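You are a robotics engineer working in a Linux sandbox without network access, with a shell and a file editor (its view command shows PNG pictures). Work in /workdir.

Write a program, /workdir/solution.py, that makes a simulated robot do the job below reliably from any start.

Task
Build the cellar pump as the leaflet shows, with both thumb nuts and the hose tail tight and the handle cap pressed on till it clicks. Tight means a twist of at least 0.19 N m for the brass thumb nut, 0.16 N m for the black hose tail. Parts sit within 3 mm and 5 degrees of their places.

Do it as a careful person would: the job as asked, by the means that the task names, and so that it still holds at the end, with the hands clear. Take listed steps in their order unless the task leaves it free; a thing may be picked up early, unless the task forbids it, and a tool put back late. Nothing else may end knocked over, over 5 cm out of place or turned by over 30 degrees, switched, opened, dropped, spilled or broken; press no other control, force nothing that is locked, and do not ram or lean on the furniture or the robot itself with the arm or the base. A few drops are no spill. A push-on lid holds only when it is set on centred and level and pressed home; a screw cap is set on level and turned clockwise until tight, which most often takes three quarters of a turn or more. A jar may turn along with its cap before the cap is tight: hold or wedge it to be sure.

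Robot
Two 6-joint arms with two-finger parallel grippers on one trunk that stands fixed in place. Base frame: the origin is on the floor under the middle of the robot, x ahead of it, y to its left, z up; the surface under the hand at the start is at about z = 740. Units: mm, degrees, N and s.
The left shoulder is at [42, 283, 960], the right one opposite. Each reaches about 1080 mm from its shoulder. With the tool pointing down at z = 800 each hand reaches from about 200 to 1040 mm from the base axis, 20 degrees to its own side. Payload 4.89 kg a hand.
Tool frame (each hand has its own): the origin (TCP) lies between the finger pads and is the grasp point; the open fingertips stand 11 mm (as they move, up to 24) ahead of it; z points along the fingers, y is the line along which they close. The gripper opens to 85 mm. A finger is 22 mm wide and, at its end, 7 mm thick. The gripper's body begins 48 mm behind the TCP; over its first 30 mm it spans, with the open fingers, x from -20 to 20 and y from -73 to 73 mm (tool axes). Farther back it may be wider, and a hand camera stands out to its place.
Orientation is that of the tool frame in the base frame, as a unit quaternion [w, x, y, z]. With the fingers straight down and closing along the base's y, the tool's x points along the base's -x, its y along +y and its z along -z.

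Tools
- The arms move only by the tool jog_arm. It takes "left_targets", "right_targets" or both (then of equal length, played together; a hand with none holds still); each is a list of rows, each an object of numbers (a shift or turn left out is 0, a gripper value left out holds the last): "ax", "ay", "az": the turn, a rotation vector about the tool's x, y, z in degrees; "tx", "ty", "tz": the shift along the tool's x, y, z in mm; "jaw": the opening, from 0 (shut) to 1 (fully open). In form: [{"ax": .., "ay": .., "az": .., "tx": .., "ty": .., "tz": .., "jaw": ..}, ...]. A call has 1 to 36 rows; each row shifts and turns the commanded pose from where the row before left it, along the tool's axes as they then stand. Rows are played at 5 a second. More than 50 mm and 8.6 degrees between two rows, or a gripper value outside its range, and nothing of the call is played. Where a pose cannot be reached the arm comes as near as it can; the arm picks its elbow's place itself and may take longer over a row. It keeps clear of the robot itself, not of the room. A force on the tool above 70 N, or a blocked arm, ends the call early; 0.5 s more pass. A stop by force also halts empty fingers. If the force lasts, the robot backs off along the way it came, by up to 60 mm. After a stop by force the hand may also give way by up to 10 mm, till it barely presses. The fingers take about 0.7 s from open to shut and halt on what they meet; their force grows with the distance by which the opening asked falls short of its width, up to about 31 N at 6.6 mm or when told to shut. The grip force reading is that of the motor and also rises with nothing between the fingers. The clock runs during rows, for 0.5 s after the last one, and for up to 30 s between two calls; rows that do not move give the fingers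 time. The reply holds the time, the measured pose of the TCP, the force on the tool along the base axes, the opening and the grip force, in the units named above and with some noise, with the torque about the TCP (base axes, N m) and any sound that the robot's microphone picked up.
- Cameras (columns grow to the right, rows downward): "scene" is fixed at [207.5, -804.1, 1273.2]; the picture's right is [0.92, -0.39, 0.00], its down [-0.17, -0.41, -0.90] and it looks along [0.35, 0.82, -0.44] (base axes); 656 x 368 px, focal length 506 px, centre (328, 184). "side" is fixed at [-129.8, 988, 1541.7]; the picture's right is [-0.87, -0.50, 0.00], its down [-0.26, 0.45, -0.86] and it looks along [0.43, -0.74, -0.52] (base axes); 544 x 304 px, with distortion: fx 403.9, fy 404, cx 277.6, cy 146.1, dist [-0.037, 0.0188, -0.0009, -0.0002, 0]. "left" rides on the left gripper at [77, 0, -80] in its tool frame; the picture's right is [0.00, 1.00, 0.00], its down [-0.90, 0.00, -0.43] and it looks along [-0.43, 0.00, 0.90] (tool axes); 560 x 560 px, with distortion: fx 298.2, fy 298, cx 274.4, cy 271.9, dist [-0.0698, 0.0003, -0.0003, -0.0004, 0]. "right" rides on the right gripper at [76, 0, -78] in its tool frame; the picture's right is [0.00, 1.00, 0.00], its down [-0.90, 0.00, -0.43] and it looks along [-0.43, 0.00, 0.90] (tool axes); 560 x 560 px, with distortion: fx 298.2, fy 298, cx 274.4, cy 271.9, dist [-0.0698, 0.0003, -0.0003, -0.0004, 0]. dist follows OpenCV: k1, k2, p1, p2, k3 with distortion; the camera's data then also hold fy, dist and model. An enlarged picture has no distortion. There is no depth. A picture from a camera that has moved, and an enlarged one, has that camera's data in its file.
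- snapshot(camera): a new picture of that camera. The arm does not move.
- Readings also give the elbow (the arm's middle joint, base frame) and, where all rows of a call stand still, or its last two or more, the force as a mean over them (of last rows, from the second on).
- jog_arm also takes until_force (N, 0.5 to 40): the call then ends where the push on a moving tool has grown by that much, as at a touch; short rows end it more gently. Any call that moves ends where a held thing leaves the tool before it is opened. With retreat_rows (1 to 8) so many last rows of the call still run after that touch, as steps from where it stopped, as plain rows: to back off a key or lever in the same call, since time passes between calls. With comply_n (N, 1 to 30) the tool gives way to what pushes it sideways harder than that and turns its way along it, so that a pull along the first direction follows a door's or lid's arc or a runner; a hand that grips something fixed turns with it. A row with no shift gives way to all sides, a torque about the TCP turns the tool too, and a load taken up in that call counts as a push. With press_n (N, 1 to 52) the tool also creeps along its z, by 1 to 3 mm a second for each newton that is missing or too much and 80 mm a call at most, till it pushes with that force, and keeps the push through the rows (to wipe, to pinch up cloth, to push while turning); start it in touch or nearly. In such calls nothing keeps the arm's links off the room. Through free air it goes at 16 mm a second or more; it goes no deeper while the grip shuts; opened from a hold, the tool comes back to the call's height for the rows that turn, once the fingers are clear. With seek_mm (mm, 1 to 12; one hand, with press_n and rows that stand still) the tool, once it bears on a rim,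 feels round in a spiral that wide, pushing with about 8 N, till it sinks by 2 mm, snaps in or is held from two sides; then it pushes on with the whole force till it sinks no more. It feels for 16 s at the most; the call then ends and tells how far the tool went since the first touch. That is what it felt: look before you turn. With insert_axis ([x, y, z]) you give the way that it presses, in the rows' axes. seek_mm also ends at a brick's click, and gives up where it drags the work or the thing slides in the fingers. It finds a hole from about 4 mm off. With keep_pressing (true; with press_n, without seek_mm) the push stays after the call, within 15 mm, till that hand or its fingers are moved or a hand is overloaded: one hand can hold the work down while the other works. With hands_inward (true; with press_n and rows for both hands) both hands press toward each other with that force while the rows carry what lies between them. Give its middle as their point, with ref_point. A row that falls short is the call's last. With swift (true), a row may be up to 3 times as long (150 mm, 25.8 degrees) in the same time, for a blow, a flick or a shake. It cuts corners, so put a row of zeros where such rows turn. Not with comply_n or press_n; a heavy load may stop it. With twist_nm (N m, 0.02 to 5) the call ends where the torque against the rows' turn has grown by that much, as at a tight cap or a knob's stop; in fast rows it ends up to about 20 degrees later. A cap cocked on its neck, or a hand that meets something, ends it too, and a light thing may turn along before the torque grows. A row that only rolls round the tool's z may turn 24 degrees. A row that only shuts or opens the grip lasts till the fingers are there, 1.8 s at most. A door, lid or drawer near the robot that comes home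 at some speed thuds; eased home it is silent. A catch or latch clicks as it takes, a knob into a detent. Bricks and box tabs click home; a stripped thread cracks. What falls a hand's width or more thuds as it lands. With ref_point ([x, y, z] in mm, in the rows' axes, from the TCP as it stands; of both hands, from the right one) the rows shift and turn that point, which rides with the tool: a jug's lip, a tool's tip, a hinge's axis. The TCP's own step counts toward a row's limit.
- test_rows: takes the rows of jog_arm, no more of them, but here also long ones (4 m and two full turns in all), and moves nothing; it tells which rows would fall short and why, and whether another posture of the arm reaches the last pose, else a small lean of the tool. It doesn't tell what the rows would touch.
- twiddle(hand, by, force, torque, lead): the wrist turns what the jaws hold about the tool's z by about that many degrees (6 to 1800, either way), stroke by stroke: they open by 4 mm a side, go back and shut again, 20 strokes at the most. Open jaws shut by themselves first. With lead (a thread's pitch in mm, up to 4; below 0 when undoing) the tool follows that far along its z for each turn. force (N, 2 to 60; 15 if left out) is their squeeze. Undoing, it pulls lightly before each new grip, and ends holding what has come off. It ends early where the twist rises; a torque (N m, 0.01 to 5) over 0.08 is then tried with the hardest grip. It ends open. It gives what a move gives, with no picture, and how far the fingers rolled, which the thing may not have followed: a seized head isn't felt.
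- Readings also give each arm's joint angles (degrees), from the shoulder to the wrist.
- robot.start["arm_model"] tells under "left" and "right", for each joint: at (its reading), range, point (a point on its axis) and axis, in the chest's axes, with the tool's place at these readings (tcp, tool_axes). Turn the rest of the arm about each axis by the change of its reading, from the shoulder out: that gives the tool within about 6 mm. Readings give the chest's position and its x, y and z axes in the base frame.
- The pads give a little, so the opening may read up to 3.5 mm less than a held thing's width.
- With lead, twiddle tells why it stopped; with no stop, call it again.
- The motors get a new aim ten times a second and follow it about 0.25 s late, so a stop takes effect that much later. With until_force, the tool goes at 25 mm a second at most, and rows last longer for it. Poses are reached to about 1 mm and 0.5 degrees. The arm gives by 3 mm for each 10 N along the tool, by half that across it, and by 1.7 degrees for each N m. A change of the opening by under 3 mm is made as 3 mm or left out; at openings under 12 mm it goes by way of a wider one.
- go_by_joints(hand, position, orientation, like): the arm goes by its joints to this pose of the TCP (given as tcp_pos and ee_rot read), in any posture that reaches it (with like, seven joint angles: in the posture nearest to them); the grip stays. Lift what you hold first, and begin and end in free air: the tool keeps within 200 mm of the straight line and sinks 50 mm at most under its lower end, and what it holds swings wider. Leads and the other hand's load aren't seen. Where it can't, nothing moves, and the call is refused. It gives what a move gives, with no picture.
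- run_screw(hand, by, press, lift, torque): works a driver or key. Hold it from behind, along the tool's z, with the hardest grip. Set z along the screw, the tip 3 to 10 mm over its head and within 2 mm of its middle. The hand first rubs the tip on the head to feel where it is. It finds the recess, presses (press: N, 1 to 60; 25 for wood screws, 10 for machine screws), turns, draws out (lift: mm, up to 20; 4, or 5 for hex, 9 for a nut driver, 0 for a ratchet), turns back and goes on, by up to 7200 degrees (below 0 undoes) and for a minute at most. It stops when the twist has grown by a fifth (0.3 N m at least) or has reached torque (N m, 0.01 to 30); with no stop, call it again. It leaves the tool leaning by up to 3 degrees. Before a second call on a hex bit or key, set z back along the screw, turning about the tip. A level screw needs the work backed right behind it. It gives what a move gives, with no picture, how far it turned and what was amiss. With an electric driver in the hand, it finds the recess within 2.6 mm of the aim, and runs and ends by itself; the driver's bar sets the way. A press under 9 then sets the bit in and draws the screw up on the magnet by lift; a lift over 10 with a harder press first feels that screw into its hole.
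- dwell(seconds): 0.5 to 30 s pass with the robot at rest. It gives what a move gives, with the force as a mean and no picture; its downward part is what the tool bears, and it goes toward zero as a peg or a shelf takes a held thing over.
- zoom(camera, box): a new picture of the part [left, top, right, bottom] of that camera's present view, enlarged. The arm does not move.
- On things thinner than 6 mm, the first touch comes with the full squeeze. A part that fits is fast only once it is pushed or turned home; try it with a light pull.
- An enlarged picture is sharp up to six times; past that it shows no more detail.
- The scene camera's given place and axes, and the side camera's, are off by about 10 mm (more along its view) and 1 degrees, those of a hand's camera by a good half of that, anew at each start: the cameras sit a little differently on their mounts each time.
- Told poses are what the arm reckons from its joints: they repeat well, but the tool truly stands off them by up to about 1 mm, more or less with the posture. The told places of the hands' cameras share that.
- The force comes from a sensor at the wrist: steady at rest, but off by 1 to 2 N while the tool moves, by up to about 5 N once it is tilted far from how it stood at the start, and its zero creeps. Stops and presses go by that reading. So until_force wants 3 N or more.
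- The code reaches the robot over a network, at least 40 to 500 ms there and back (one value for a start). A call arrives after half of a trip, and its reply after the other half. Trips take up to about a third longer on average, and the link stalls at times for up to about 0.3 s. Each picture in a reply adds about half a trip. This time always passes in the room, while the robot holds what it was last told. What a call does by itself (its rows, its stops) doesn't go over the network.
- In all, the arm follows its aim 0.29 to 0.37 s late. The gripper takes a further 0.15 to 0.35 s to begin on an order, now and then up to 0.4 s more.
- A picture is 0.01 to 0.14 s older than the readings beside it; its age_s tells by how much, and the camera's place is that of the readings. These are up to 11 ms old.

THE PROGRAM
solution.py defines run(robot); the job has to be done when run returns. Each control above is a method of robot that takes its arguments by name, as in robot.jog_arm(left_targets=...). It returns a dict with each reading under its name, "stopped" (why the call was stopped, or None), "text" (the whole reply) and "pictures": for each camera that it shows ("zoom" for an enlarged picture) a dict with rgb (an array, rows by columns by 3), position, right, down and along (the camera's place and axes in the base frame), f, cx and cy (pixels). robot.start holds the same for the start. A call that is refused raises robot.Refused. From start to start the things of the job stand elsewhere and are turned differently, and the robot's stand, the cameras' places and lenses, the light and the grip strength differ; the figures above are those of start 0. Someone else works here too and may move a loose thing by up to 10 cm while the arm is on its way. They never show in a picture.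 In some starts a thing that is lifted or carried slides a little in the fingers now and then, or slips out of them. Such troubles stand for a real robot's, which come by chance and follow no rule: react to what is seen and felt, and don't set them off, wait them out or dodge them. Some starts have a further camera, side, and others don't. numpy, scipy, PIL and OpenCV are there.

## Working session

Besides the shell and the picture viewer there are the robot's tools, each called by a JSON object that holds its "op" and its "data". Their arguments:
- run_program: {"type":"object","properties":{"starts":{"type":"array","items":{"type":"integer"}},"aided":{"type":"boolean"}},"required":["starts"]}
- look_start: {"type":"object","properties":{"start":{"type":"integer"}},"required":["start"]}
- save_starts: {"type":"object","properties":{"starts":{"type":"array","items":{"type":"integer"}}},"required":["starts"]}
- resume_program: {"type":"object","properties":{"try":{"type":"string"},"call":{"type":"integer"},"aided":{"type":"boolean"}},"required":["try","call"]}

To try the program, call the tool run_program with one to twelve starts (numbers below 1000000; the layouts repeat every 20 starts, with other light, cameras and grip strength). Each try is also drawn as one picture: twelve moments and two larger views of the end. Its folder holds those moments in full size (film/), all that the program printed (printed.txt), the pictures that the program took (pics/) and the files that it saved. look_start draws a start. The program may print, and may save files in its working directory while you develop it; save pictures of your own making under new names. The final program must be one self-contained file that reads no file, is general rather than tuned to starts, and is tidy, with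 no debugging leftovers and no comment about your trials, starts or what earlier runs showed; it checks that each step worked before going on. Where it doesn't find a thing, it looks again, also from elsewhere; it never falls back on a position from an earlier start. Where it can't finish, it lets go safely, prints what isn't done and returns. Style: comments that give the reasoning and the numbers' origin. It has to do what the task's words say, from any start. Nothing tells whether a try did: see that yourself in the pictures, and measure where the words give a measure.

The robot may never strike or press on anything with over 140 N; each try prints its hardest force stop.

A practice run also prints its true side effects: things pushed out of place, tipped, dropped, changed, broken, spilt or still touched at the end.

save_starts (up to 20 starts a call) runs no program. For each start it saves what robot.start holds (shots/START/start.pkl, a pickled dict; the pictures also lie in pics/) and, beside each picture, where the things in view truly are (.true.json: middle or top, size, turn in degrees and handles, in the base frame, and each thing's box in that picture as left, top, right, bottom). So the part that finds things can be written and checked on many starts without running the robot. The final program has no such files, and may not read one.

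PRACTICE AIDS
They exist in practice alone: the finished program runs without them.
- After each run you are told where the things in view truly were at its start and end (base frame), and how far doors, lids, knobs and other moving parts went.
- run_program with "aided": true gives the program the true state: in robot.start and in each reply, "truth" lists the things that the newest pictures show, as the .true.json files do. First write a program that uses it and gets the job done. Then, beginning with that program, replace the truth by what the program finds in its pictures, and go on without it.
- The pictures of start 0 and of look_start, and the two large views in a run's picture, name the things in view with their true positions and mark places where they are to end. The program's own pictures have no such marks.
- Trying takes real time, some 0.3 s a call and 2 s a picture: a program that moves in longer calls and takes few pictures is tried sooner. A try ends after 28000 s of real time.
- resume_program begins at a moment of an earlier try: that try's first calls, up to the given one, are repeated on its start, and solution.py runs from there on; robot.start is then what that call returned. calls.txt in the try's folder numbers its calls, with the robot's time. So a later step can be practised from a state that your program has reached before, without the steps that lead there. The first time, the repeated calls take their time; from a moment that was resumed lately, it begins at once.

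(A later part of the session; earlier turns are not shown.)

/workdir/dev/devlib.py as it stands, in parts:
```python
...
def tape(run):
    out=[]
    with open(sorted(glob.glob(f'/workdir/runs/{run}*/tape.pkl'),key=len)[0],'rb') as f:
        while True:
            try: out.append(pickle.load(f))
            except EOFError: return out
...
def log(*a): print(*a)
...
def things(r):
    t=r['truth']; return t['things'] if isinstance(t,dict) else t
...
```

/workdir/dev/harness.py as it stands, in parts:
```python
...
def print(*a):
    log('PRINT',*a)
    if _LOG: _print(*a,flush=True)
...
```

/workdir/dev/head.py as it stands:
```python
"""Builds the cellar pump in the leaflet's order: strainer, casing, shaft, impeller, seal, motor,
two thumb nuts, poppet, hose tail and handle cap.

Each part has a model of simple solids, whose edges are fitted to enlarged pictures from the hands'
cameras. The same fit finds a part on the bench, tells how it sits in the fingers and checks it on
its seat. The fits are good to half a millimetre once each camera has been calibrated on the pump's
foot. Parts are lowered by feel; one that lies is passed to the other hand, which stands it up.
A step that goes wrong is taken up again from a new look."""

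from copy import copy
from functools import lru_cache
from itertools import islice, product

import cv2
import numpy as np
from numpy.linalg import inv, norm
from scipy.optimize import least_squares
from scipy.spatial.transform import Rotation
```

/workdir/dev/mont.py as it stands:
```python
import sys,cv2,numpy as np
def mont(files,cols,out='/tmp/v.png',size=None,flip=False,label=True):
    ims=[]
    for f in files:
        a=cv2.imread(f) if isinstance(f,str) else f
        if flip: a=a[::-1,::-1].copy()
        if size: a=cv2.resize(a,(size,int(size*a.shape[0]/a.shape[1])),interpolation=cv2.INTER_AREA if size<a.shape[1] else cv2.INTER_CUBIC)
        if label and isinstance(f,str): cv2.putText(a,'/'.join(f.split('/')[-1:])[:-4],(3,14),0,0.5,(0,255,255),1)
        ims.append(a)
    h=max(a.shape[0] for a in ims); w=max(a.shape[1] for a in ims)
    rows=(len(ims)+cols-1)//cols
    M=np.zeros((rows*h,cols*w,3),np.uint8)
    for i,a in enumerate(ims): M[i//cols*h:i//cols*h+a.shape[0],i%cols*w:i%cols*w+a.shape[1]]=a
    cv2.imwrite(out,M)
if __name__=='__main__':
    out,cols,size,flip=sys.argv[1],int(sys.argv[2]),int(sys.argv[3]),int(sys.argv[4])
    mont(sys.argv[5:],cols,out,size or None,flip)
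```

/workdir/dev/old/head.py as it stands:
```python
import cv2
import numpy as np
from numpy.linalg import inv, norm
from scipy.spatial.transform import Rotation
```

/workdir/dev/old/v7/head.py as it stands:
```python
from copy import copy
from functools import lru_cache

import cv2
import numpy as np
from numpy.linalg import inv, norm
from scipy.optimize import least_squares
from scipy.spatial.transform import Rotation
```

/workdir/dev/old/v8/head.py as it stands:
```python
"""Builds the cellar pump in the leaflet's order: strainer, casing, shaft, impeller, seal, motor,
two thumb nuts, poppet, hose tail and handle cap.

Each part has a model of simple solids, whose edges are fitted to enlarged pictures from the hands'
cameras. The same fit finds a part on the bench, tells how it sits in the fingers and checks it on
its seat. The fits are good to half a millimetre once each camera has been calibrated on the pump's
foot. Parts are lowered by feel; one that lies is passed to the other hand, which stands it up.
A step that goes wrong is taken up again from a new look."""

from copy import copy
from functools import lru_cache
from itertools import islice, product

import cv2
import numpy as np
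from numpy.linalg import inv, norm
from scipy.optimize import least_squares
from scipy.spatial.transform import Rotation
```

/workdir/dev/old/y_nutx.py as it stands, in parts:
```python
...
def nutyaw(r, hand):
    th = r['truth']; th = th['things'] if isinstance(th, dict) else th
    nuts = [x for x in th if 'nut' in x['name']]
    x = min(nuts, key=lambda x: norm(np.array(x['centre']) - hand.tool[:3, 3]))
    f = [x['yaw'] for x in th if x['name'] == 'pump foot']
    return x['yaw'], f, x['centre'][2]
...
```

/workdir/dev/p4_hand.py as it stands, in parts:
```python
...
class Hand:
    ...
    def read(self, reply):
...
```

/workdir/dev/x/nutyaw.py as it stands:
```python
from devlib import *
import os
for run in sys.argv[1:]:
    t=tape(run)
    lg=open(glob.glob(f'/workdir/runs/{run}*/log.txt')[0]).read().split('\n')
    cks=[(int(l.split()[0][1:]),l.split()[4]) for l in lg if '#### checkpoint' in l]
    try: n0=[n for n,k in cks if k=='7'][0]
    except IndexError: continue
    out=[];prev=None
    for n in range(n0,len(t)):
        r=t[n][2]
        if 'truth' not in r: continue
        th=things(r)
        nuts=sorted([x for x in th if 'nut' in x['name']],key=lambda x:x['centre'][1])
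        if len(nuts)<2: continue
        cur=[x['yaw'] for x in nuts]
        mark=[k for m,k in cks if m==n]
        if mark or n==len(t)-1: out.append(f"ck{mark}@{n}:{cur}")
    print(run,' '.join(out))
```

{"op": "run_program", "data": {"starts": [111,112,113,70], "aided": true}}

```text
start 111: the program ran to its end; ended at 1022 s after 445 calls; force stops 0; side effects: none; picture: runs/035_start111/film.png
truly, at the start (base frame, mm): slotted strainer ring middle [432.0, 133.0, 759.0], turned 139.0 degrees; yellow pump casing middle [595.0, 295.0, 774.0], turned -74.0 degrees; white ceramic shaft middle [495.0, -195.0, 785.0], turned -90.0 degrees; red impeller middle [581.0, -267.0, 773.0], turned -50.0 degrees; blue sealing ring middle [693.0, 105.0, 765.0], turned -90.0 degrees; pump motor middle [685.0, -317.0, 796.0], turned -88.0 degrees; green valve poppet middle [486.0, -235.0, 766.0], turned 83.0 degrees; brass thumb nut middle [582.0, 83.0, 760.0], turned 162.0 degrees; brass thumb nut middle [691.0, -8.0, 760.0], turned 119.0 degrees; black hose tail middle [488.0, -464.0, 757.0], turned -128.0 degrees; yellow handle cap middle [667.0, -136.0, 774.0], turned 88.0 degrees; pump foot middle [560.0, -45.0, 791.0], turned -90.0 degrees; pump work board middle [600.0, -45.0, 759.0], turned -90.0 degrees; pump leaflet middle [872.0, -45.0, 873.0], turned -90.0 degrees
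truly, at the end (base frame, mm): slotted strainer ring middle [563.0, -46.0, 772.0], turned 171.0 degrees; yellow pump casing middle [539.0, -46.0, 804.0], turned -90.0 degrees; white ceramic shaft middle [562.0, -46.0, 799.0], turned -89.0 degrees; red impeller middle [562.0, -47.0, 807.0], turned -50.0 degrees; blue sealing ring middle [562.0, -46.0, 805.0], turned 179.0 degrees; pump motor middle [562.0, -46.0, 853.0], turned -90.0 degrees; green valve poppet middle [494.0, -46.0, 828.0], turned 8.0 degrees; brass thumb nut middle [562.0, -112.0, 823.0], turned -90.0 degrees; brass thumb nut middle [562.0, 20.0, 823.0], turned 3.0 degrees; black hose tail middle [494.0, -46.0, 842.0], turned 77.0 degrees; yellow handle cap middle [562.0, -46.0, 911.0], turned 89.0 degrees
The pump is built.
sim 1022 cpu 84 calls 445

start 112: the program ran to its end; ended at 966 s after 427 calls; force stops 0; side effects: none; picture: runs/035_start112/film.png
truly, at the start (base frame, mm): slotted strainer ring middle [645.0, 136.0, 762.0], turned 14.0 degrees; yellow pump casing middle [719.0, 297.0, 774.0], turned 159.0 degrees; white ceramic shaft middle [645.0, -195.0, 785.0], turned -90.0 degrees; red impeller middle [780.0, -179.0, 773.0], turned 49.0 degrees; blue sealing ring middle [843.0, 105.0, 765.0], turned -90.0 degrees; pump motor middle [763.0, -358.0, 796.0], turned -114.0 degrees; green valve poppet middle [551.0, -245.0, 754.0], turned -57.0 degrees; brass thumb nut middle [824.0, 18.0, 760.0], turned -15.0 degrees; brass thumb nut middle [806.0, -63.0, 760.0], turned -144.0 degrees; black hose tail middle [581.0, -480.0, 757.0], turned 43.0 degrees; yellow handle cap middle [867.0, -156.0, 774.0], turned -18.0 degrees; pump foot middle [710.0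, -45.0, 791.0], turned -90.0 degrees; pump work board middle [750.0, -45.0, 759.0], turned -90.0 degrees
truly, at the end (base frame, mm): slotted strainer ring middle [711.0, -44.0, 772.0], turned -19.0 degrees; yellow pump casing middle [688.0, -45.0, 804.0], turned -90.0 degrees; white ceramic shaft middle [711.0, -44.0, 799.0], turned -90.0 degrees; red impeller middle [712.0, -45.0, 807.0], turned 48.0 degrees; blue sealing ring middle [712.0, -45.0, 805.0], turned 179.0 degrees; pump motor middle [712.0, -45.0, 853.0], turned -91.0 degrees; green valve poppet middle [643.0, -44.0, 828.0], turned -58.0 degrees; brass thumb nut middle [712.0, 22.0, 823.0], turned -48.0 degrees; brass thumb nut middle [711.0, -110.0, 823.0], turned -114.0 degrees; black hose tail middle [644.0, -44.0, 842.0], turned -46.0 degrees; yellow handle cap middle [712.0, -45.0, 911.0], turned -90.0 degrees
With the motor: the motor is not where it was.
With the motor: an arm was stopped: stopped in row 6 (right hand): the held thing left the tool; the commanded pose is now the measured one.
The pump is built.
sim 966 cpu 108 calls 427

start 113: the program ran to its end; ended at 899 s after 318 calls; force stops 0; side effects: none; picture: runs/035_start113/film.png
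truly, at the start (base frame, mm): slotted strainer ring middle [525.0, 162.0, 758.0], turned 8.0 degrees; yellow pump casing middle [665.0, 295.0, 774.0], turned -4.0 degrees; white ceramic shaft middle [595.0, -145.0, 785.0], turned -90.0 degrees; red impeller middle [767.0, 46.0, 773.0], turned -89.0 degrees; blue sealing ring middle [793.0, 155.0, 765.0], turned -90.0 degrees; pump motor middle [735.0, -358.0, 794.0], turned 140.0 degrees; green valve poppet middle [633.0, -227.0, 766.0], turned -95.0 degrees; brass thumb nut middle [838.0, -215.0, 760.0], turned -86.0 degrees; brass thumb nut middle [741.0, -46.0, 760.0], turned 162.0 degrees; black hose tail middle [500.0, -207.0, 757.0], turned 119.0 degrees; yellow handle cap middle [774.0, -141.0, 774.0], turned -136.0 degrees; pump foot middle [660.0, 5.0, 791.0], turned -90.0 degrees; pump work board middle [700.0, 5.0, 759.0], turned -90.0 degrees; pump leaflet middle [974.0, 34.0, 873.0], turned -89.0 degrees
truly, at the end (base frame, mm): slotted strainer ring middle [661.0, 4.0, 772.0], turned 37.0 degrees; yellow pump casing middle [637.0, 5.0, 804.0], turned -91.0 degrees; white ceramic shaft middle [661.0, 5.0, 799.0], turned -90.0 degrees; red impeller middle [661.0, 5.0, 807.0], turned -90.0 degrees; blue sealing ring middle [660.0, 4.0, 805.0], turned 179.0 degrees; pump motor middle [661.0, 4.0, 853.0], turned 89.0 degrees; green valve poppet middle [592.0, 5.0, 828.0], turned -97.0 degrees; brass thumb nut middle [660.0, -61.0, 823.0], turned -24.0 degrees; brass thumb nut middle [661.0, 71.0, 823.0], turned 133.0 degrees; black hose tail middle [592.0, 5.0, 842.0], turned 174.0 degrees; yellow handle cap middle [661.0, 4.0, 911.0], turned 89.0 degrees
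With the thumb nut: the thumb nut has moved.
The pump is built.
sim 899 cpu 80 calls 318

start 70: the program ran to its end; ended at 1037 s after 434 calls; force stops 0; side effects: none; picture: runs/035_start70/film.png
truly, at the start (base frame, mm): slotted strainer ring middle [486.0, 163.0, 761.0], turned 13.0 degrees; yellow pump casing middle [649.0, 297.0, 774.0], turned 55.0 degrees; white ceramic shaft middle [545.0, -145.0, 785.0], turned -90.0 degrees; red impeller middle [615.0, -168.0, 773.0], turned -166.0 degrees; blue sealing ring middle [743.0, 155.0, 765.0], turned -90.0 degrees; pump motor middle [722.0, -314.0, 796.0], turned -105.0 degrees; green valve poppet middle [567.0, -365.0, 750.0], turned -5.0 degrees; brass thumb nut middle [720.0, 93.0, 760.0], turned -74.0 degrees; brass thumb nut middle [786.0, 64.0, 760.0], turned -115.0 degrees; black hose tail middle [481.0, -153.0, 762.0], turned 149.0 degrees; yellow handle cap middle [717.0, -68.0, 774.0], turned 87.0 degrees; pump foot middle [610.0, 5.0, 791.0], turned -90.0 degrees; pump work board middle [650.0, 5.0, 759.0], turned -90.0 degrees; pump leaflet middle [922.0, 5.0, 873.0], turned -90.0 degrees
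truly, at the end (base frame, mm): slotted strainer ring middle [612.0, 4.0, 772.0], turned 41.0 degrees; yellow pump casing middle [587.0, 5.0, 804.0], turned -90.0 degrees; white ceramic shaft middle [611.0, 4.0, 799.0], turned -92.0 degrees; red impeller middle [611.0, 5.0, 807.0], turned -166.0 degrees; blue sealing ring middle [611.0, 5.0, 805.0], turned 179.0 degrees; pump motor middle [612.0, 4.0, 853.0], turned -90.0 degrees; green valve poppet middle [542.0, 5.0, 828.0], turned 168.0 degrees; brass thumb nut middle [612.0, 70.0, 823.0], turned 137.0 degrees; brass thumb nut middle [611.0, -62.0, 823.0], turned -27.0 degrees; black hose tail middle [543.0, 5.0, 842.0], turned -103.0 degrees; yellow handle cap middle [612.0, 4.0, 911.0], turned 89.0 degrees
With the sealing ring: the fingers missed the sealing ring.
With the valve poppet: the valve poppet cannot be handed over.
The pump is built.
sim 1037 cpu 99 calls 434
```

```bash
cd /workdir/dev; grep -E "holding|let up" ../runs/035*/log.txt | cut -c9-150; python3 -c "import sys; sys.argv=['x']+'035_start111 035_start112 035_start113 035_start70'.split(); exec(open('x/nutyaw.py').read())"; sed -i "s/n6=\[n for n,k in cks if k=='6'\]/n6=[n for n,k in cks if k in '68']/" x/nuttrace.py; cat > x/nuttrace.py <<'EOF'
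from devlib import *
for run in sys.argv[1:]:
    t=tape(run)
    lg=open(glob.glob(f'/workdir/runs/{run}*/log.txt')[0]).read().split('\n')
    cks=[(int(l.split()[0][1:]),l.split()[4]) for l in lg if '#### checkpoint' in l]
    n6=[n for n,k in cks if k in('6','8')]; n7=[n for n,k in cks if k=='7'][0]
    print('==',run)
    for which,(a,b) in enumerate(((n6[0],n7),(n7,n6[1]))):
        out=[];prev=None
        for l in lg:
            w=l.split()
            if len(w)>3 and w[2] in('spun','probe') and a<int(w[0][1:])<=b:
                n=int(w[0][1:]); r=t[n][2]
                side='left' if 'left_targets' in t[n][1] else 'right'
                nuts=[x for x in things(r) if 'nut' in x['name']]
                x=min(nuts,key=lambda x:norm(np.array(x['centre'])-r[side+'_tcp_pos']))
                tq=float(w[4]) if w[2]=='probe' else float(w[-2])
                d=0 if prev is None else (prev-x['yaw']+5)%360-5; prev=x['yaw']
                out.append((('S' if w[2]=='spun' else '')+f'{tq*100:.0f}'+(f'[{d:.0f}]' if d else ''),tq,w[2]))
        k=next((i for i,o in enumerate(out) if o[1]>0.05),0)
        print('  ',' '.join(o[0] for o in out[max(0,k-1):]),'z',x['centre'][2])
    prev=None
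    for n,(name,kw,r) in enumerate(t):
        if 'truth' in r:
            f=[(x['centre'][:2],x['yaw']) for x in things(r) if 'foot' in x['name']]
            if f and (prev is None or norm(np.array(f[0][0])-prev)>0.9): print('    foot',n,f[0],'keep' if kw.get('keep_pressing') else '',end=';'); prev=np.array(f[0][0])
    print()
EOF
python3 -c "import sys; sys.argv=['x']+'035_start111 035_start112 035_start113 035_start70'.split(); exec(open('x/nuttrace.py').read())"
```

```text
035_start111/log.txt:#209 522s   holding [ 1.2  -0.08 -0.72] [-7.2 15.2 37.9] [-0.2   0.22 -0.08]
035_start111/log.txt:#311 708s   let up [561.7   2.3 950.1] [ 0.1 -0.1 -1.4]
035_start111/log.txt:#325 739s   holding [ 0.07 -0.32 -1.42] [-10.5 -12.5  40.3] [-0.22  0.1  -0.09]
035_start111/log.txt:#358 814s   let up [560.2 -93.1 952.3] [-1.   0.7  2. ]
035_start112/log.txt:#229 576s   holding [ 1.69  0.1  -1.22] [-5.3 15.4 38.7] [-0.2   0.04  0.09]
035_start112/log.txt:#270 646s   let up [709.5   1.9 948.1] [-0.3  0.4 -1.1]
035_start112/log.txt:#284 678s   holding [ 1.29 -0.93 -1.72] [ -7.3 -16.9  40.6] [-0.22  0.45  0.21]
035_start112/log.txt:#343 773s   let up [711.1 -92.8 950.3] [ 1.  -1.5  3. ]
035_start113/log.txt:#211 594s   holding [ 1.17 -0.13 -0.76] [-4.9 15.1 38.3] [ 0.1   0.58 -0.41]
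035_start113/log.txt:#222 627s   let up [660.8  51.8 949.7] [ 2.8 -0.8 -1. ]
035_start113/log.txt:#236 662s   holding [ 0.09  0.24 -0.96] [ -7.2 -15.   39.7] [-0.11  0.18  0.05]
035_start113/log.txt:#239 681s   let up [660.8 -42.3 950.6] [-1.   0.   0.2]
035_start70/log.txt:#217 561s   holding [ 1.63  0.17 -0.75] [-3.2 13.6 38.2] [-0.22  0.07 -0.04]
035_start70/log.txt:#262 644s   let up [611.   52.4 950. ] [ 0.  -0.6 -2.9]
035_start70/log.txt:#276 676s   holding [ 0.99  1.34 -0.35] [ -4.7 -10.6  40.3] [-0.48  0.45  0.41]
035_start70/log.txt:#319 757s   let up [611.1 -41.6 949.8] [2.5 2.5 2.5]
035_start111 ck['7']@314:[-91.0, -86.0] ck['8']@361:[-90.0, 2.0] ck['9']@378:[-90.0, 2.0] ck['10']@428:[-90.0, 3.0] ck['11']@444:[-90.0, 3.0] ck[]@445:[-90.0, 3.0]
035_start112 ck['7']@273:[-114.0, -166.0] ck['8']@346:[-114.0, -48.0] ck['9']@361:[-114.0, -48.0] ck['10']@411:[-114.0, -48.0] ck['11']@426:[-114.0, -48.0] ck[]@427:[-114.0, -48.0]
035_start113 ck['7']@225:[-24.0, 57.0] ck['8']@242:[-24.0, 133.0] ck['9']@254:[-24.0, 133.0] ck['10']@303:[-24.0, 133.0] ck['11']@317:[-24.0, 133.0] ck[]@318:[-24.0, 133.0]
035_start70 ck['7']@265:[-27.0, 141.0] ck['8']@322:[-27.0, 137.0] ck['9']@360:[-27.0, 137.0] ck['10']@416:[-27.0, 137.0] ck['11']@433:[-27.0, 137.0] ck[]@434:[-27.0, 137.0]
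== 035_start111
   S0[77] S6[185] S4 S0 S3[-1] 17 11 10 7 4 11 23 24 20 18 14 13 10 9 4 S2 14 15 11 9 3 -1 14 22 23 19 17 14 14 11 9 3 S3 17 11 9 8 2 8 20 20 16 17 15 14 11 7 6 S3 15 15 12 9 7 0 16 20 22[1] 18[-1] 17 17 12 2 8 4 S3 16 11 8 6 3 9 21 20 21 19 15 15 15 13 10 6 S6 15 12 9 8 2 8 24 21 z 823.0
   S-3 15 13 11 10 -2 13 17 19 19 18 19 18 17 10 13 8 2 S1 15 14 9 7 0 9 27 27 z 823.0
    foot 0 ([560.0, -45.0], -90.0) ;    foot 211 ([560.0, -46.0], -90.0) ;    foot 216 ([560.0, -47.0], -90.0) ;    foot 219 ([561.0, -47.0], -90.0) ;    foot 273 ([562.0, -47.0], -90.0) ;    foot 274 ([561.0, -47.0], -90.0) ;    foot 275 ([562.0, -47.0], -90.0) ;    foot 282 ([562.0, -48.0], -90.0) ;    foot 326 ([562.0, -47.0], -90.0) ;    foot 337 ([562.0, -46.0], -90.0) ;
== 035_start112
   S1[224] S7[208] 4[2] 4[4] 5[4] 9[3] 10[1] 6 -2 12[1] 13[4] 11[2] 16[3] 15[1] 19[2] S22[2] 9[-2] 5 8 16[1] 24 24[1] 20 18 15 14 12 8 6 -3 12 S18 10 7 0 12 24 24 z 823.0
   S9 3[2] 3[5] 3[3] 4[4] 3[5] 4[4] 2[4] 3[4] 3[4] 3[4] 4[4] 2[4] S22[174] 4 10 25 24 22 20 17 15 15 9 11 5 13 19 25 22 21 S19 3 10 25 24 21 19 19 16 13 14 12 7 2 18 22 24 21 S22[1] 3[-1] 9 24[1] 26 z 823.0
    foot 0 ([710.0, -45.0], -90.0) ;    foot 183 ([710.0, -44.0], -90.0) ;    foot 205 ([710.0, -45.0], -90.0) ;    foot 206 ([710.0, -44.0], -90.0) ;    foot 214 ([710.0, -45.0], -90.0) ;    foot 236 ([710.0, -46.0], -90.0) ;    foot 245 ([711.0, -46.0], -90.0) ;    foot 263 ([711.0, -47.0], -90.0) ;    foot 285 ([711.0, -46.0], -90.0) ;    foot 299 ([712.0, -45.0], -90.0) ;    foot 335 ([712.0, -44.0], -90.0) ;    foot 405 ([711.0, -44.0], -90.0) ;
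== 035_start113
   S1[221] S15[167] 16 14 9 3 15 25 30 z 823.0
   S1 S29[66] z 823.0
    foot 0 ([660.0, 5.0], -90.0) ;    foot 213 ([660.0, 4.0], -90.0) ;    foot 223 ([661.0, 4.0], -90.0) ;    foot 238 ([661.0, 5.0], -90.0) ;
== 035_start70
   S1[221] S15[129] 10 7 1 11[1] 23 23 11 15 10 12 8 2 4 20 S11[1] 12 10 4 -1 12[1] 17 21 20 18 15 17 14 10 7 2 -1 S2[1] 12 10 5 1 8 21 26 z 823.0
   S3 S11[135] 10 23[1] 24 17 6 12 6 4 -1 7 24 20 20 12 14 S15 7 21 21 21 14 18 17[1] 12 7 9 1 4 18 20 20 15 12 S11 7 20 24 z 823.0
    foot 0 ([610.0, 5.0], -90.0) ;    foot 219 ([610.0, 4.0], -90.0) ;    foot 232 ([611.0, 4.0], -90.0) ;    foot 235 ([611.0, 3.0], -90.0) ;    foot 279 ([611.0, 4.0], -90.0) ;    foot 293 ([612.0, 4.0], -90.0) ;    foot 385 ([611.0, 4.0], -90.0) ;
```

```bash
cd /workdir/dev; cat > x/nutturns.py <<'EOF'
from devlib import *
for run in sys.argv[1:]:
    t=tape(run); foot=[x for x in things(t[0][2]) if 'foot' in x['name']][0]['centre']
    tot={}; prev={}; z={}; hist={}
    for n,(name,kw,r) in enumerate(t):
        if 'truth' not in r: continue
        for x in things(r):
            if 'nut' in x['name'] or 'tail' in x['name']:
                d=np.array(x['centre'])-foot
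                k='T' if 'tail' in x['name'] else ('L' if d[1]>0 else 'R')
                on=(norm(d[:2]-[0,66*np.sign(d[1])])<5 and 818<x['centre'][2]<830.5) if k!='T' else (norm(d[:2]-[-68,0])<5 and x['centre'][2]<850 and x['centre'][2]>835)
                if on:
                    if k in prev: tot[k]=tot.get(k,0)+(prev[k]-x['yaw']+40)%360-40
                    prev[k]=x['yaw']; z[k]=x['centre'][2]
    g=max(r.get('left_gripper_force',0) for _,_,r in t)
    print(run,'grip',g,{k:(tot[k],z[k]) for k in sorted(tot)},'sum',tot.get('L',0)+tot.get('R',0))
EOF
python3 -c "import sys; sys.argv=['x']+'035_start111 035_start112 035_start113 035_start70 026_start54 026_start55 026_start57 026_start58 027_start40 027_start41 027_start42 027_start43 027_start45 027_start49 027_start51 027_start53 028_start44 028_start46 028_start48 028_start50 028_start52 028_start56 028_start59 028_start70 028_start76 028_start77 028_start79'.split(); exec(open('x/nutturns.py').read())"
```

```text
035_start111 grip 20.5 {'L': (2201.0, 823.0), 'R': (2125.0, 823.0), 'T': (1070.0, 842.0)} sum 4326.0
035_start112 grip 20.5 {'L': (2103.0, 823.0), 'R': (2191.0, 823.0), 'T': (1075.0, 842.0)} sum 4294.0
035_start113 grip 27.3 {'L': (2100.0, 823.0), 'R': (2188.0, 823.0), 'T': (1072.0, 842.0)} sum 4288.0
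035_start70 grip 22.4 {'L': (2175.0, 823.0), 'R': (2165.0, 823.0), 'T': (1072.0, 842.0)} sum 4340.0
026_start54 grip 34.2 {'L': (1940.0, 823.0), 'R': (2273.0, 823.0), 'T': (1071.0, 842.0)} sum 4213.0
026_start55 grip 42.2 {'L': (2042.0, 823.0), 'R': (2232.0, 823.0), 'T': (1069.0, 842.0)} sum 4274.0
026_start57 grip 38.5 {'L': (1856.0, 824.0), 'R': (2319.0, 823.0), 'T': (1069.0, 842.0)} sum 4175.0
026_start58 grip 33.5 {'L': (1956.0, 823.0), 'R': (2267.0, 823.0), 'T': (1071.0, 842.0)} sum 4223.0
027_start40 grip 41.6 {'L': (1928.0, 823.0), 'R': (2283.0, 823.0), 'T': (1074.0, 842.0)} sum 4211.0
027_start41 grip 29.5 {'L': (1998.0, 823.0), 'R': (2232.0, 823.0), 'T': (1073.0, 842.0)} sum 4230.0
027_start42 grip 28.5 {'L': (1985.0, 823.0), 'R': (2246.0, 823.0), 'T': (1072.0, 842.0)} sum 4231.0
027_start43 grip 35.9 {'L': (1932.0, 823.0), 'R': (2271.0, 823.0), 'T': (1067.0, 842.0)} sum 4203.0
027_start45 grip 38.3 {'L': (1838.0, 824.0), 'R': (2319.0, 822.0), 'T': (1076.0, 842.0)} sum 4157.0
027_start49 grip 24.6 {'L': (1770.0, 824.0), 'R': (2332.0, 822.0), 'T': (1070.0, 842.0)} sum 4102.0
027_start51 grip 33.4 {'L': (1781.0, 824.0), 'R': (2320.0, 822.0), 'T': (1074.0, 842.0)} sum 4101.0
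027_start53 grip 39.2 {'L': (1905.0, 824.0), 'R': (2295.0, 823.0), 'T': (1075.0, 842.0)} sum 4200.0
028_start44 grip 23.5 {'L': (2059.0, 823.0), 'R': (2360.0, 822.0), 'T': (1071.0, 842.0)} sum 4419.0
028_start46 grip 35.2 {'L': (1869.0, 824.0), 'R': (2296.0, 823.0), 'T': (1070.0, 842.0)} sum 4165.0
028_start48 grip 26.4 {'L': (2027.0, 823.0), 'R': (2377.0, 822.0), 'T': (1077.0, 842.0)} sum 4404.0
028_start50 grip 42.4 {'L': (2349.0, 822.0), 'R': (1761.0, 824.0), 'T': (1073.0, 842.0)} sum 4110.0
028_start52 grip 32.8 {'L': (2149.0, 823.0), 'R': (2302.0, 822.0), 'T': (1072.0, 842.0)} sum 4451.0
028_start56 grip 23.6 {'L': (1781.0, 824.0), 'R': (2319.0, 822.0), 'T': (1072.0, 842.0)} sum 4100.0
028_start59 grip 28.6 {'L': (2078.0, 823.0), 'R': (2344.0, 822.0), 'T': (1072.0, 842.0)} sum 4422.0
028_start70 grip 22.9 {'L': (1956.0, 823.0), 'R': (2252.0, 823.0), 'T': (1074.0, 842.0)} sum 4208.0
028_start76 grip 35.4 {'L': (1851.0, 824.0), 'R': (2300.0, 823.0), 'T': (1075.0, 842.0)} sum 4151.0
028_start77 grip 28.4 {'L': (2079.0, 823.0), 'R': (2343.0, 822.0), 'T': (1073.0, 842.0)} sum 4422.0
028_start79 grip 41.4 {'L': (2140.0, 823.0), 'R': (2331.0, 822.0), 'T': (1072.0, 842.0)} sum 4471.0
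```

```bash
cd /workdir; ls; ls dev dev/old; wc -l dev/p*.py solution.py
```

```text
dev
pics
runs
shots
solution.py
start0
dev:
build.py
cal5.pkl
cal6.pkl
cal7.pkl
devlib.py
dims.py
dims2.py
harness.py
head.py
lg.sh
lib0.py
mock.py
mont.py
old
p1_geom.py
p2_parts.py
p3_vision.py
p4_hand.py
p5_bench.py
p6_find.py
p7_screw.py
p8_job.py
sub.py
t_detect.py
t_find.py
t_grip.py
t_lost.py
t_nut.py
t_refind.py
tq.sh
view.py
x
x_arm.py

dev/old:
head.py
p1_geom.py
p3_vision.py
p6_job_v1.py
solution_final_a.py
solution_run023.py
v2
v3
v4
v5
v6
v7
v8
y_drop.py
y_hold.py
y_nuts.py
y_nutx.py
y_rest.py
y_seal_cycles.py
   222 dev/p1_geom.py
   144 dev/p2_parts.py
   266 dev/p3_vision.py
   239 dev/p4_hand.py
   334 dev/p5_bench.py
   176 dev/p6_find.py
   134 dev/p7_screw.py
   511 dev/p8_job.py
  2145 solution.py
  4171 total
```

```bash
cd /workdir/dev; cat p7_screw.py
```

```text
# ------------------------------------------------------------------ screwing by hand


class Screwing:
    """A hand that turns a piece on its thread, stroke by stroke, as the motor beside it leaves
    the fingers only 40 degrees either way from broadside.

    A nut draws the motor down on the soft seal, so its twist rises slowly, and in slow strokes the
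    fingers creep round it too soon. It is tightened in brisk ones, in which they slip at about
    0.011 N m for each newton of the grip. The wider tail binds within 15 degrees and would get
    0.8 N m that way: it is tightened gently."""

    STROKE = 77.0  # three swift rows

    def __init__(self, hand, piece, broadside):
        self.hand, self.piece, self.gentle = hand, piece, piece.part is TAIL
        self.tip, self.width = piece.wrench
        self.lead = piece.pitch * self.STROKE / 360  # the mm that a stroke takes it down
        self.first = broadside + self.STROKE / 2  # the tool's yaw where a stroke begins
        self.base = piece.rest[:3, 3].copy()  # the middle of its underside, as this arm reckons
        self.felt = False  # whether the fingers have felt where its axis is
        self.left = None  # the mm of thread that are left
        self.zero = None  # the twist sensor's reading with the fingers open

    def pose(self, share, higher=0.0):
        """The tool's pose at this share of a stroke; it sinks with the thread."""
        height = self.tip + tip_depth(self.width) + higher - share * self.lead
        return tool_at(*self.base + UP * height, yaw=self.first - share * self.STROKE)

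    def above(self):
        return self.pose(0.5, self.piece.part.height - self.tip + 25)

    def in_reach(self):
        return all(self.hand.reach(T) is not None for T in (self.pose(0), self.pose(1), self.above()))

    def place(self, base, left):
        """Takes in what a picture shows. Once the fingers have felt the axis, they know it better."""
        self.base, self.left = np.r_[self.base[:2] if self.felt else base[:2], base[2]], left

    def strokes_left(self):
        """How many brisk strokes the thread has room for. The pictures may be out by 1.5 mm."""
        return int((self.left - 1.5 * self.gentle) / self.lead)

    def sink(self, share):
        sunk = np.clip(self.left + 0.5, 0, share * self.lead)
        self.base[2] -= sunk
        self.left -= sunk

    def twist(self):
        return self.hand.torque[2] - self.zero

    def come_down(self):
        stopped = self.hand.feel(6, (self.pose(0.5, 20), 8), (self.pose(0.5), 4))
        if stopped and self.hand.tool[2, 3] > self.pose(0.5, 2)[2, 3]:
            raise Trouble(f'the fingers met something on their way to the {self.piece.name}')
        # One reading is good to about 0.015 N m.
        self.zero = np.mean([self.hand.torque[2]] + [self.hand.jog([STILL])[f'{self.hand.side}_ft_torque'][2]
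                                                     for _ in range(3)])

    def new_grip(self, start):
        """The rows that open the fingers, swing them back and shut them. A row that does nothing
        but open or shut lasts till they are there, so they never drag the piece back."""
        share = wrap(self.first - posture(start)[5]) / self.STROKE
        back = [self.pose(each) for each in np.linspace(share, 0, 4 if share < 1.002 else 5)[1:]]
        return [opening(self.width + 6), *self.hand.rows_through(back, start), opening(0)]

    def play(self, rows):
        """Plays rows that end with the piece held, and shifts the axis toward where the fingers
        feel no push from the side."""
        reply = self.hand.jog(rows + [STILL], swift=True)
        if reply['stopped']:
            raise Trouble(f"the {self.piece.name} could not be turned: {reply['stopped']}")
        if not self.hand.holds(self.width):
            raise Trouble(f'the {self.piece.name} is not between the fingers')
        across = self.hand.tool[:3, 1]
        self.base += across * (self.hand.force @ across) * GIVE[1] * 0.6
        self.felt = True

    def spin(self, strokes):
        """Brisk strokes, three to a call. Tells whether the piece resists at the end of them."""
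        for first in range(0, strokes, 3):
            rows, at = [], self.hand.aim
            for _ in range(min(3, strokes - first)):
                turning = [self.pose(share) for share in (1 / 3, 2 / 3, 1)]
                rows += self.new_grip(at) + self.hand.rows_through(turning, self.pose(0))
                self.sink(1)
                at = turning[-1]
            self.play(rows)
            log('  spun', self.hand.tool[:3, 3], self.hand.force, self.twist(), self.hand.gap)
            if self.twist() > self.piece.twist:
                break
        return self.twist() > 0.06

    def stroke(self, twist):
        """One slow stroke from a new grip; tells whether it was stopped by a twist of so many N m."""
        hand = self.hand
        self.play(self.new_grip(hand.aim) + [STILL])
        rows = hand.rows_through([self.pose(share) for share in np.arange(1, 13) / 12])
        stopped = hand.jog(rows + [STILL], twist_nm=float(max(0.08, twist - self.twist())))['stopped']
        self.sink(wrap(self.first - posture(hand.tool)[5]) / self.STROKE)
        log('  stroke', twist, 'done', wrap(self.first - posture(hand.tool)[5]), 'now', self.twist(), hand.force, hand.gap, bool(stopped))
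        return bool(stopped) and 'torque' in stopped

    def probe(self, enough):
        """The most twist that the piece is felt to stand, as a mean of two readings, up to about `enough`
        N m. From a new grip the hand turns on by a few degrees at a time, over one of the twelve
        corners, on which the fingers hold best. It does not pause, as they creep under load."""
        self.play(self.new_grip(self.hand.aim) + [STILL])
        turned = most = 0
        while turned < 45 and most <= enough:
            before = self.twist()
            turned += 2 if before > 0.12 else 4
            self.hand.jog(self.hand.rows_through([self.pose(turned / self.STROKE)]))
            most = max(most, (before + self.twist()) / 2)
            log('  probe', turned, self.twist(), self.hand.force)
        return most

    def tighten(self):
        """Turns on till the twist is more than that asked by four times the sensor's noise, or just
        clear of it where weak fingers have long given no more. Tells whether it got so far."""
        tight, bound = self.piece.twist, 0
        for count in range(14):
            # Slipping fingers may end a brisk stroke between two corners, where they feel nothing.
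            binds = self.stroke(tight) if self.gentle else (self.spin(3) or count > 2)
            if binds:
                enough = tight + (0.06 if bound < 2 else 0.025)
                most = self.twist() if self.twist() > tight + 0.06 else self.probe(enough)
                bound += most > 0.12
                if most > enough or bound == 6:
                    return most > enough
        raise Trouble(f'the {self.piece.name} turns without binding')

    def let_go(self):
        self.hand.jaws(self.width + 8, self.pose(0.5), self.above())
```

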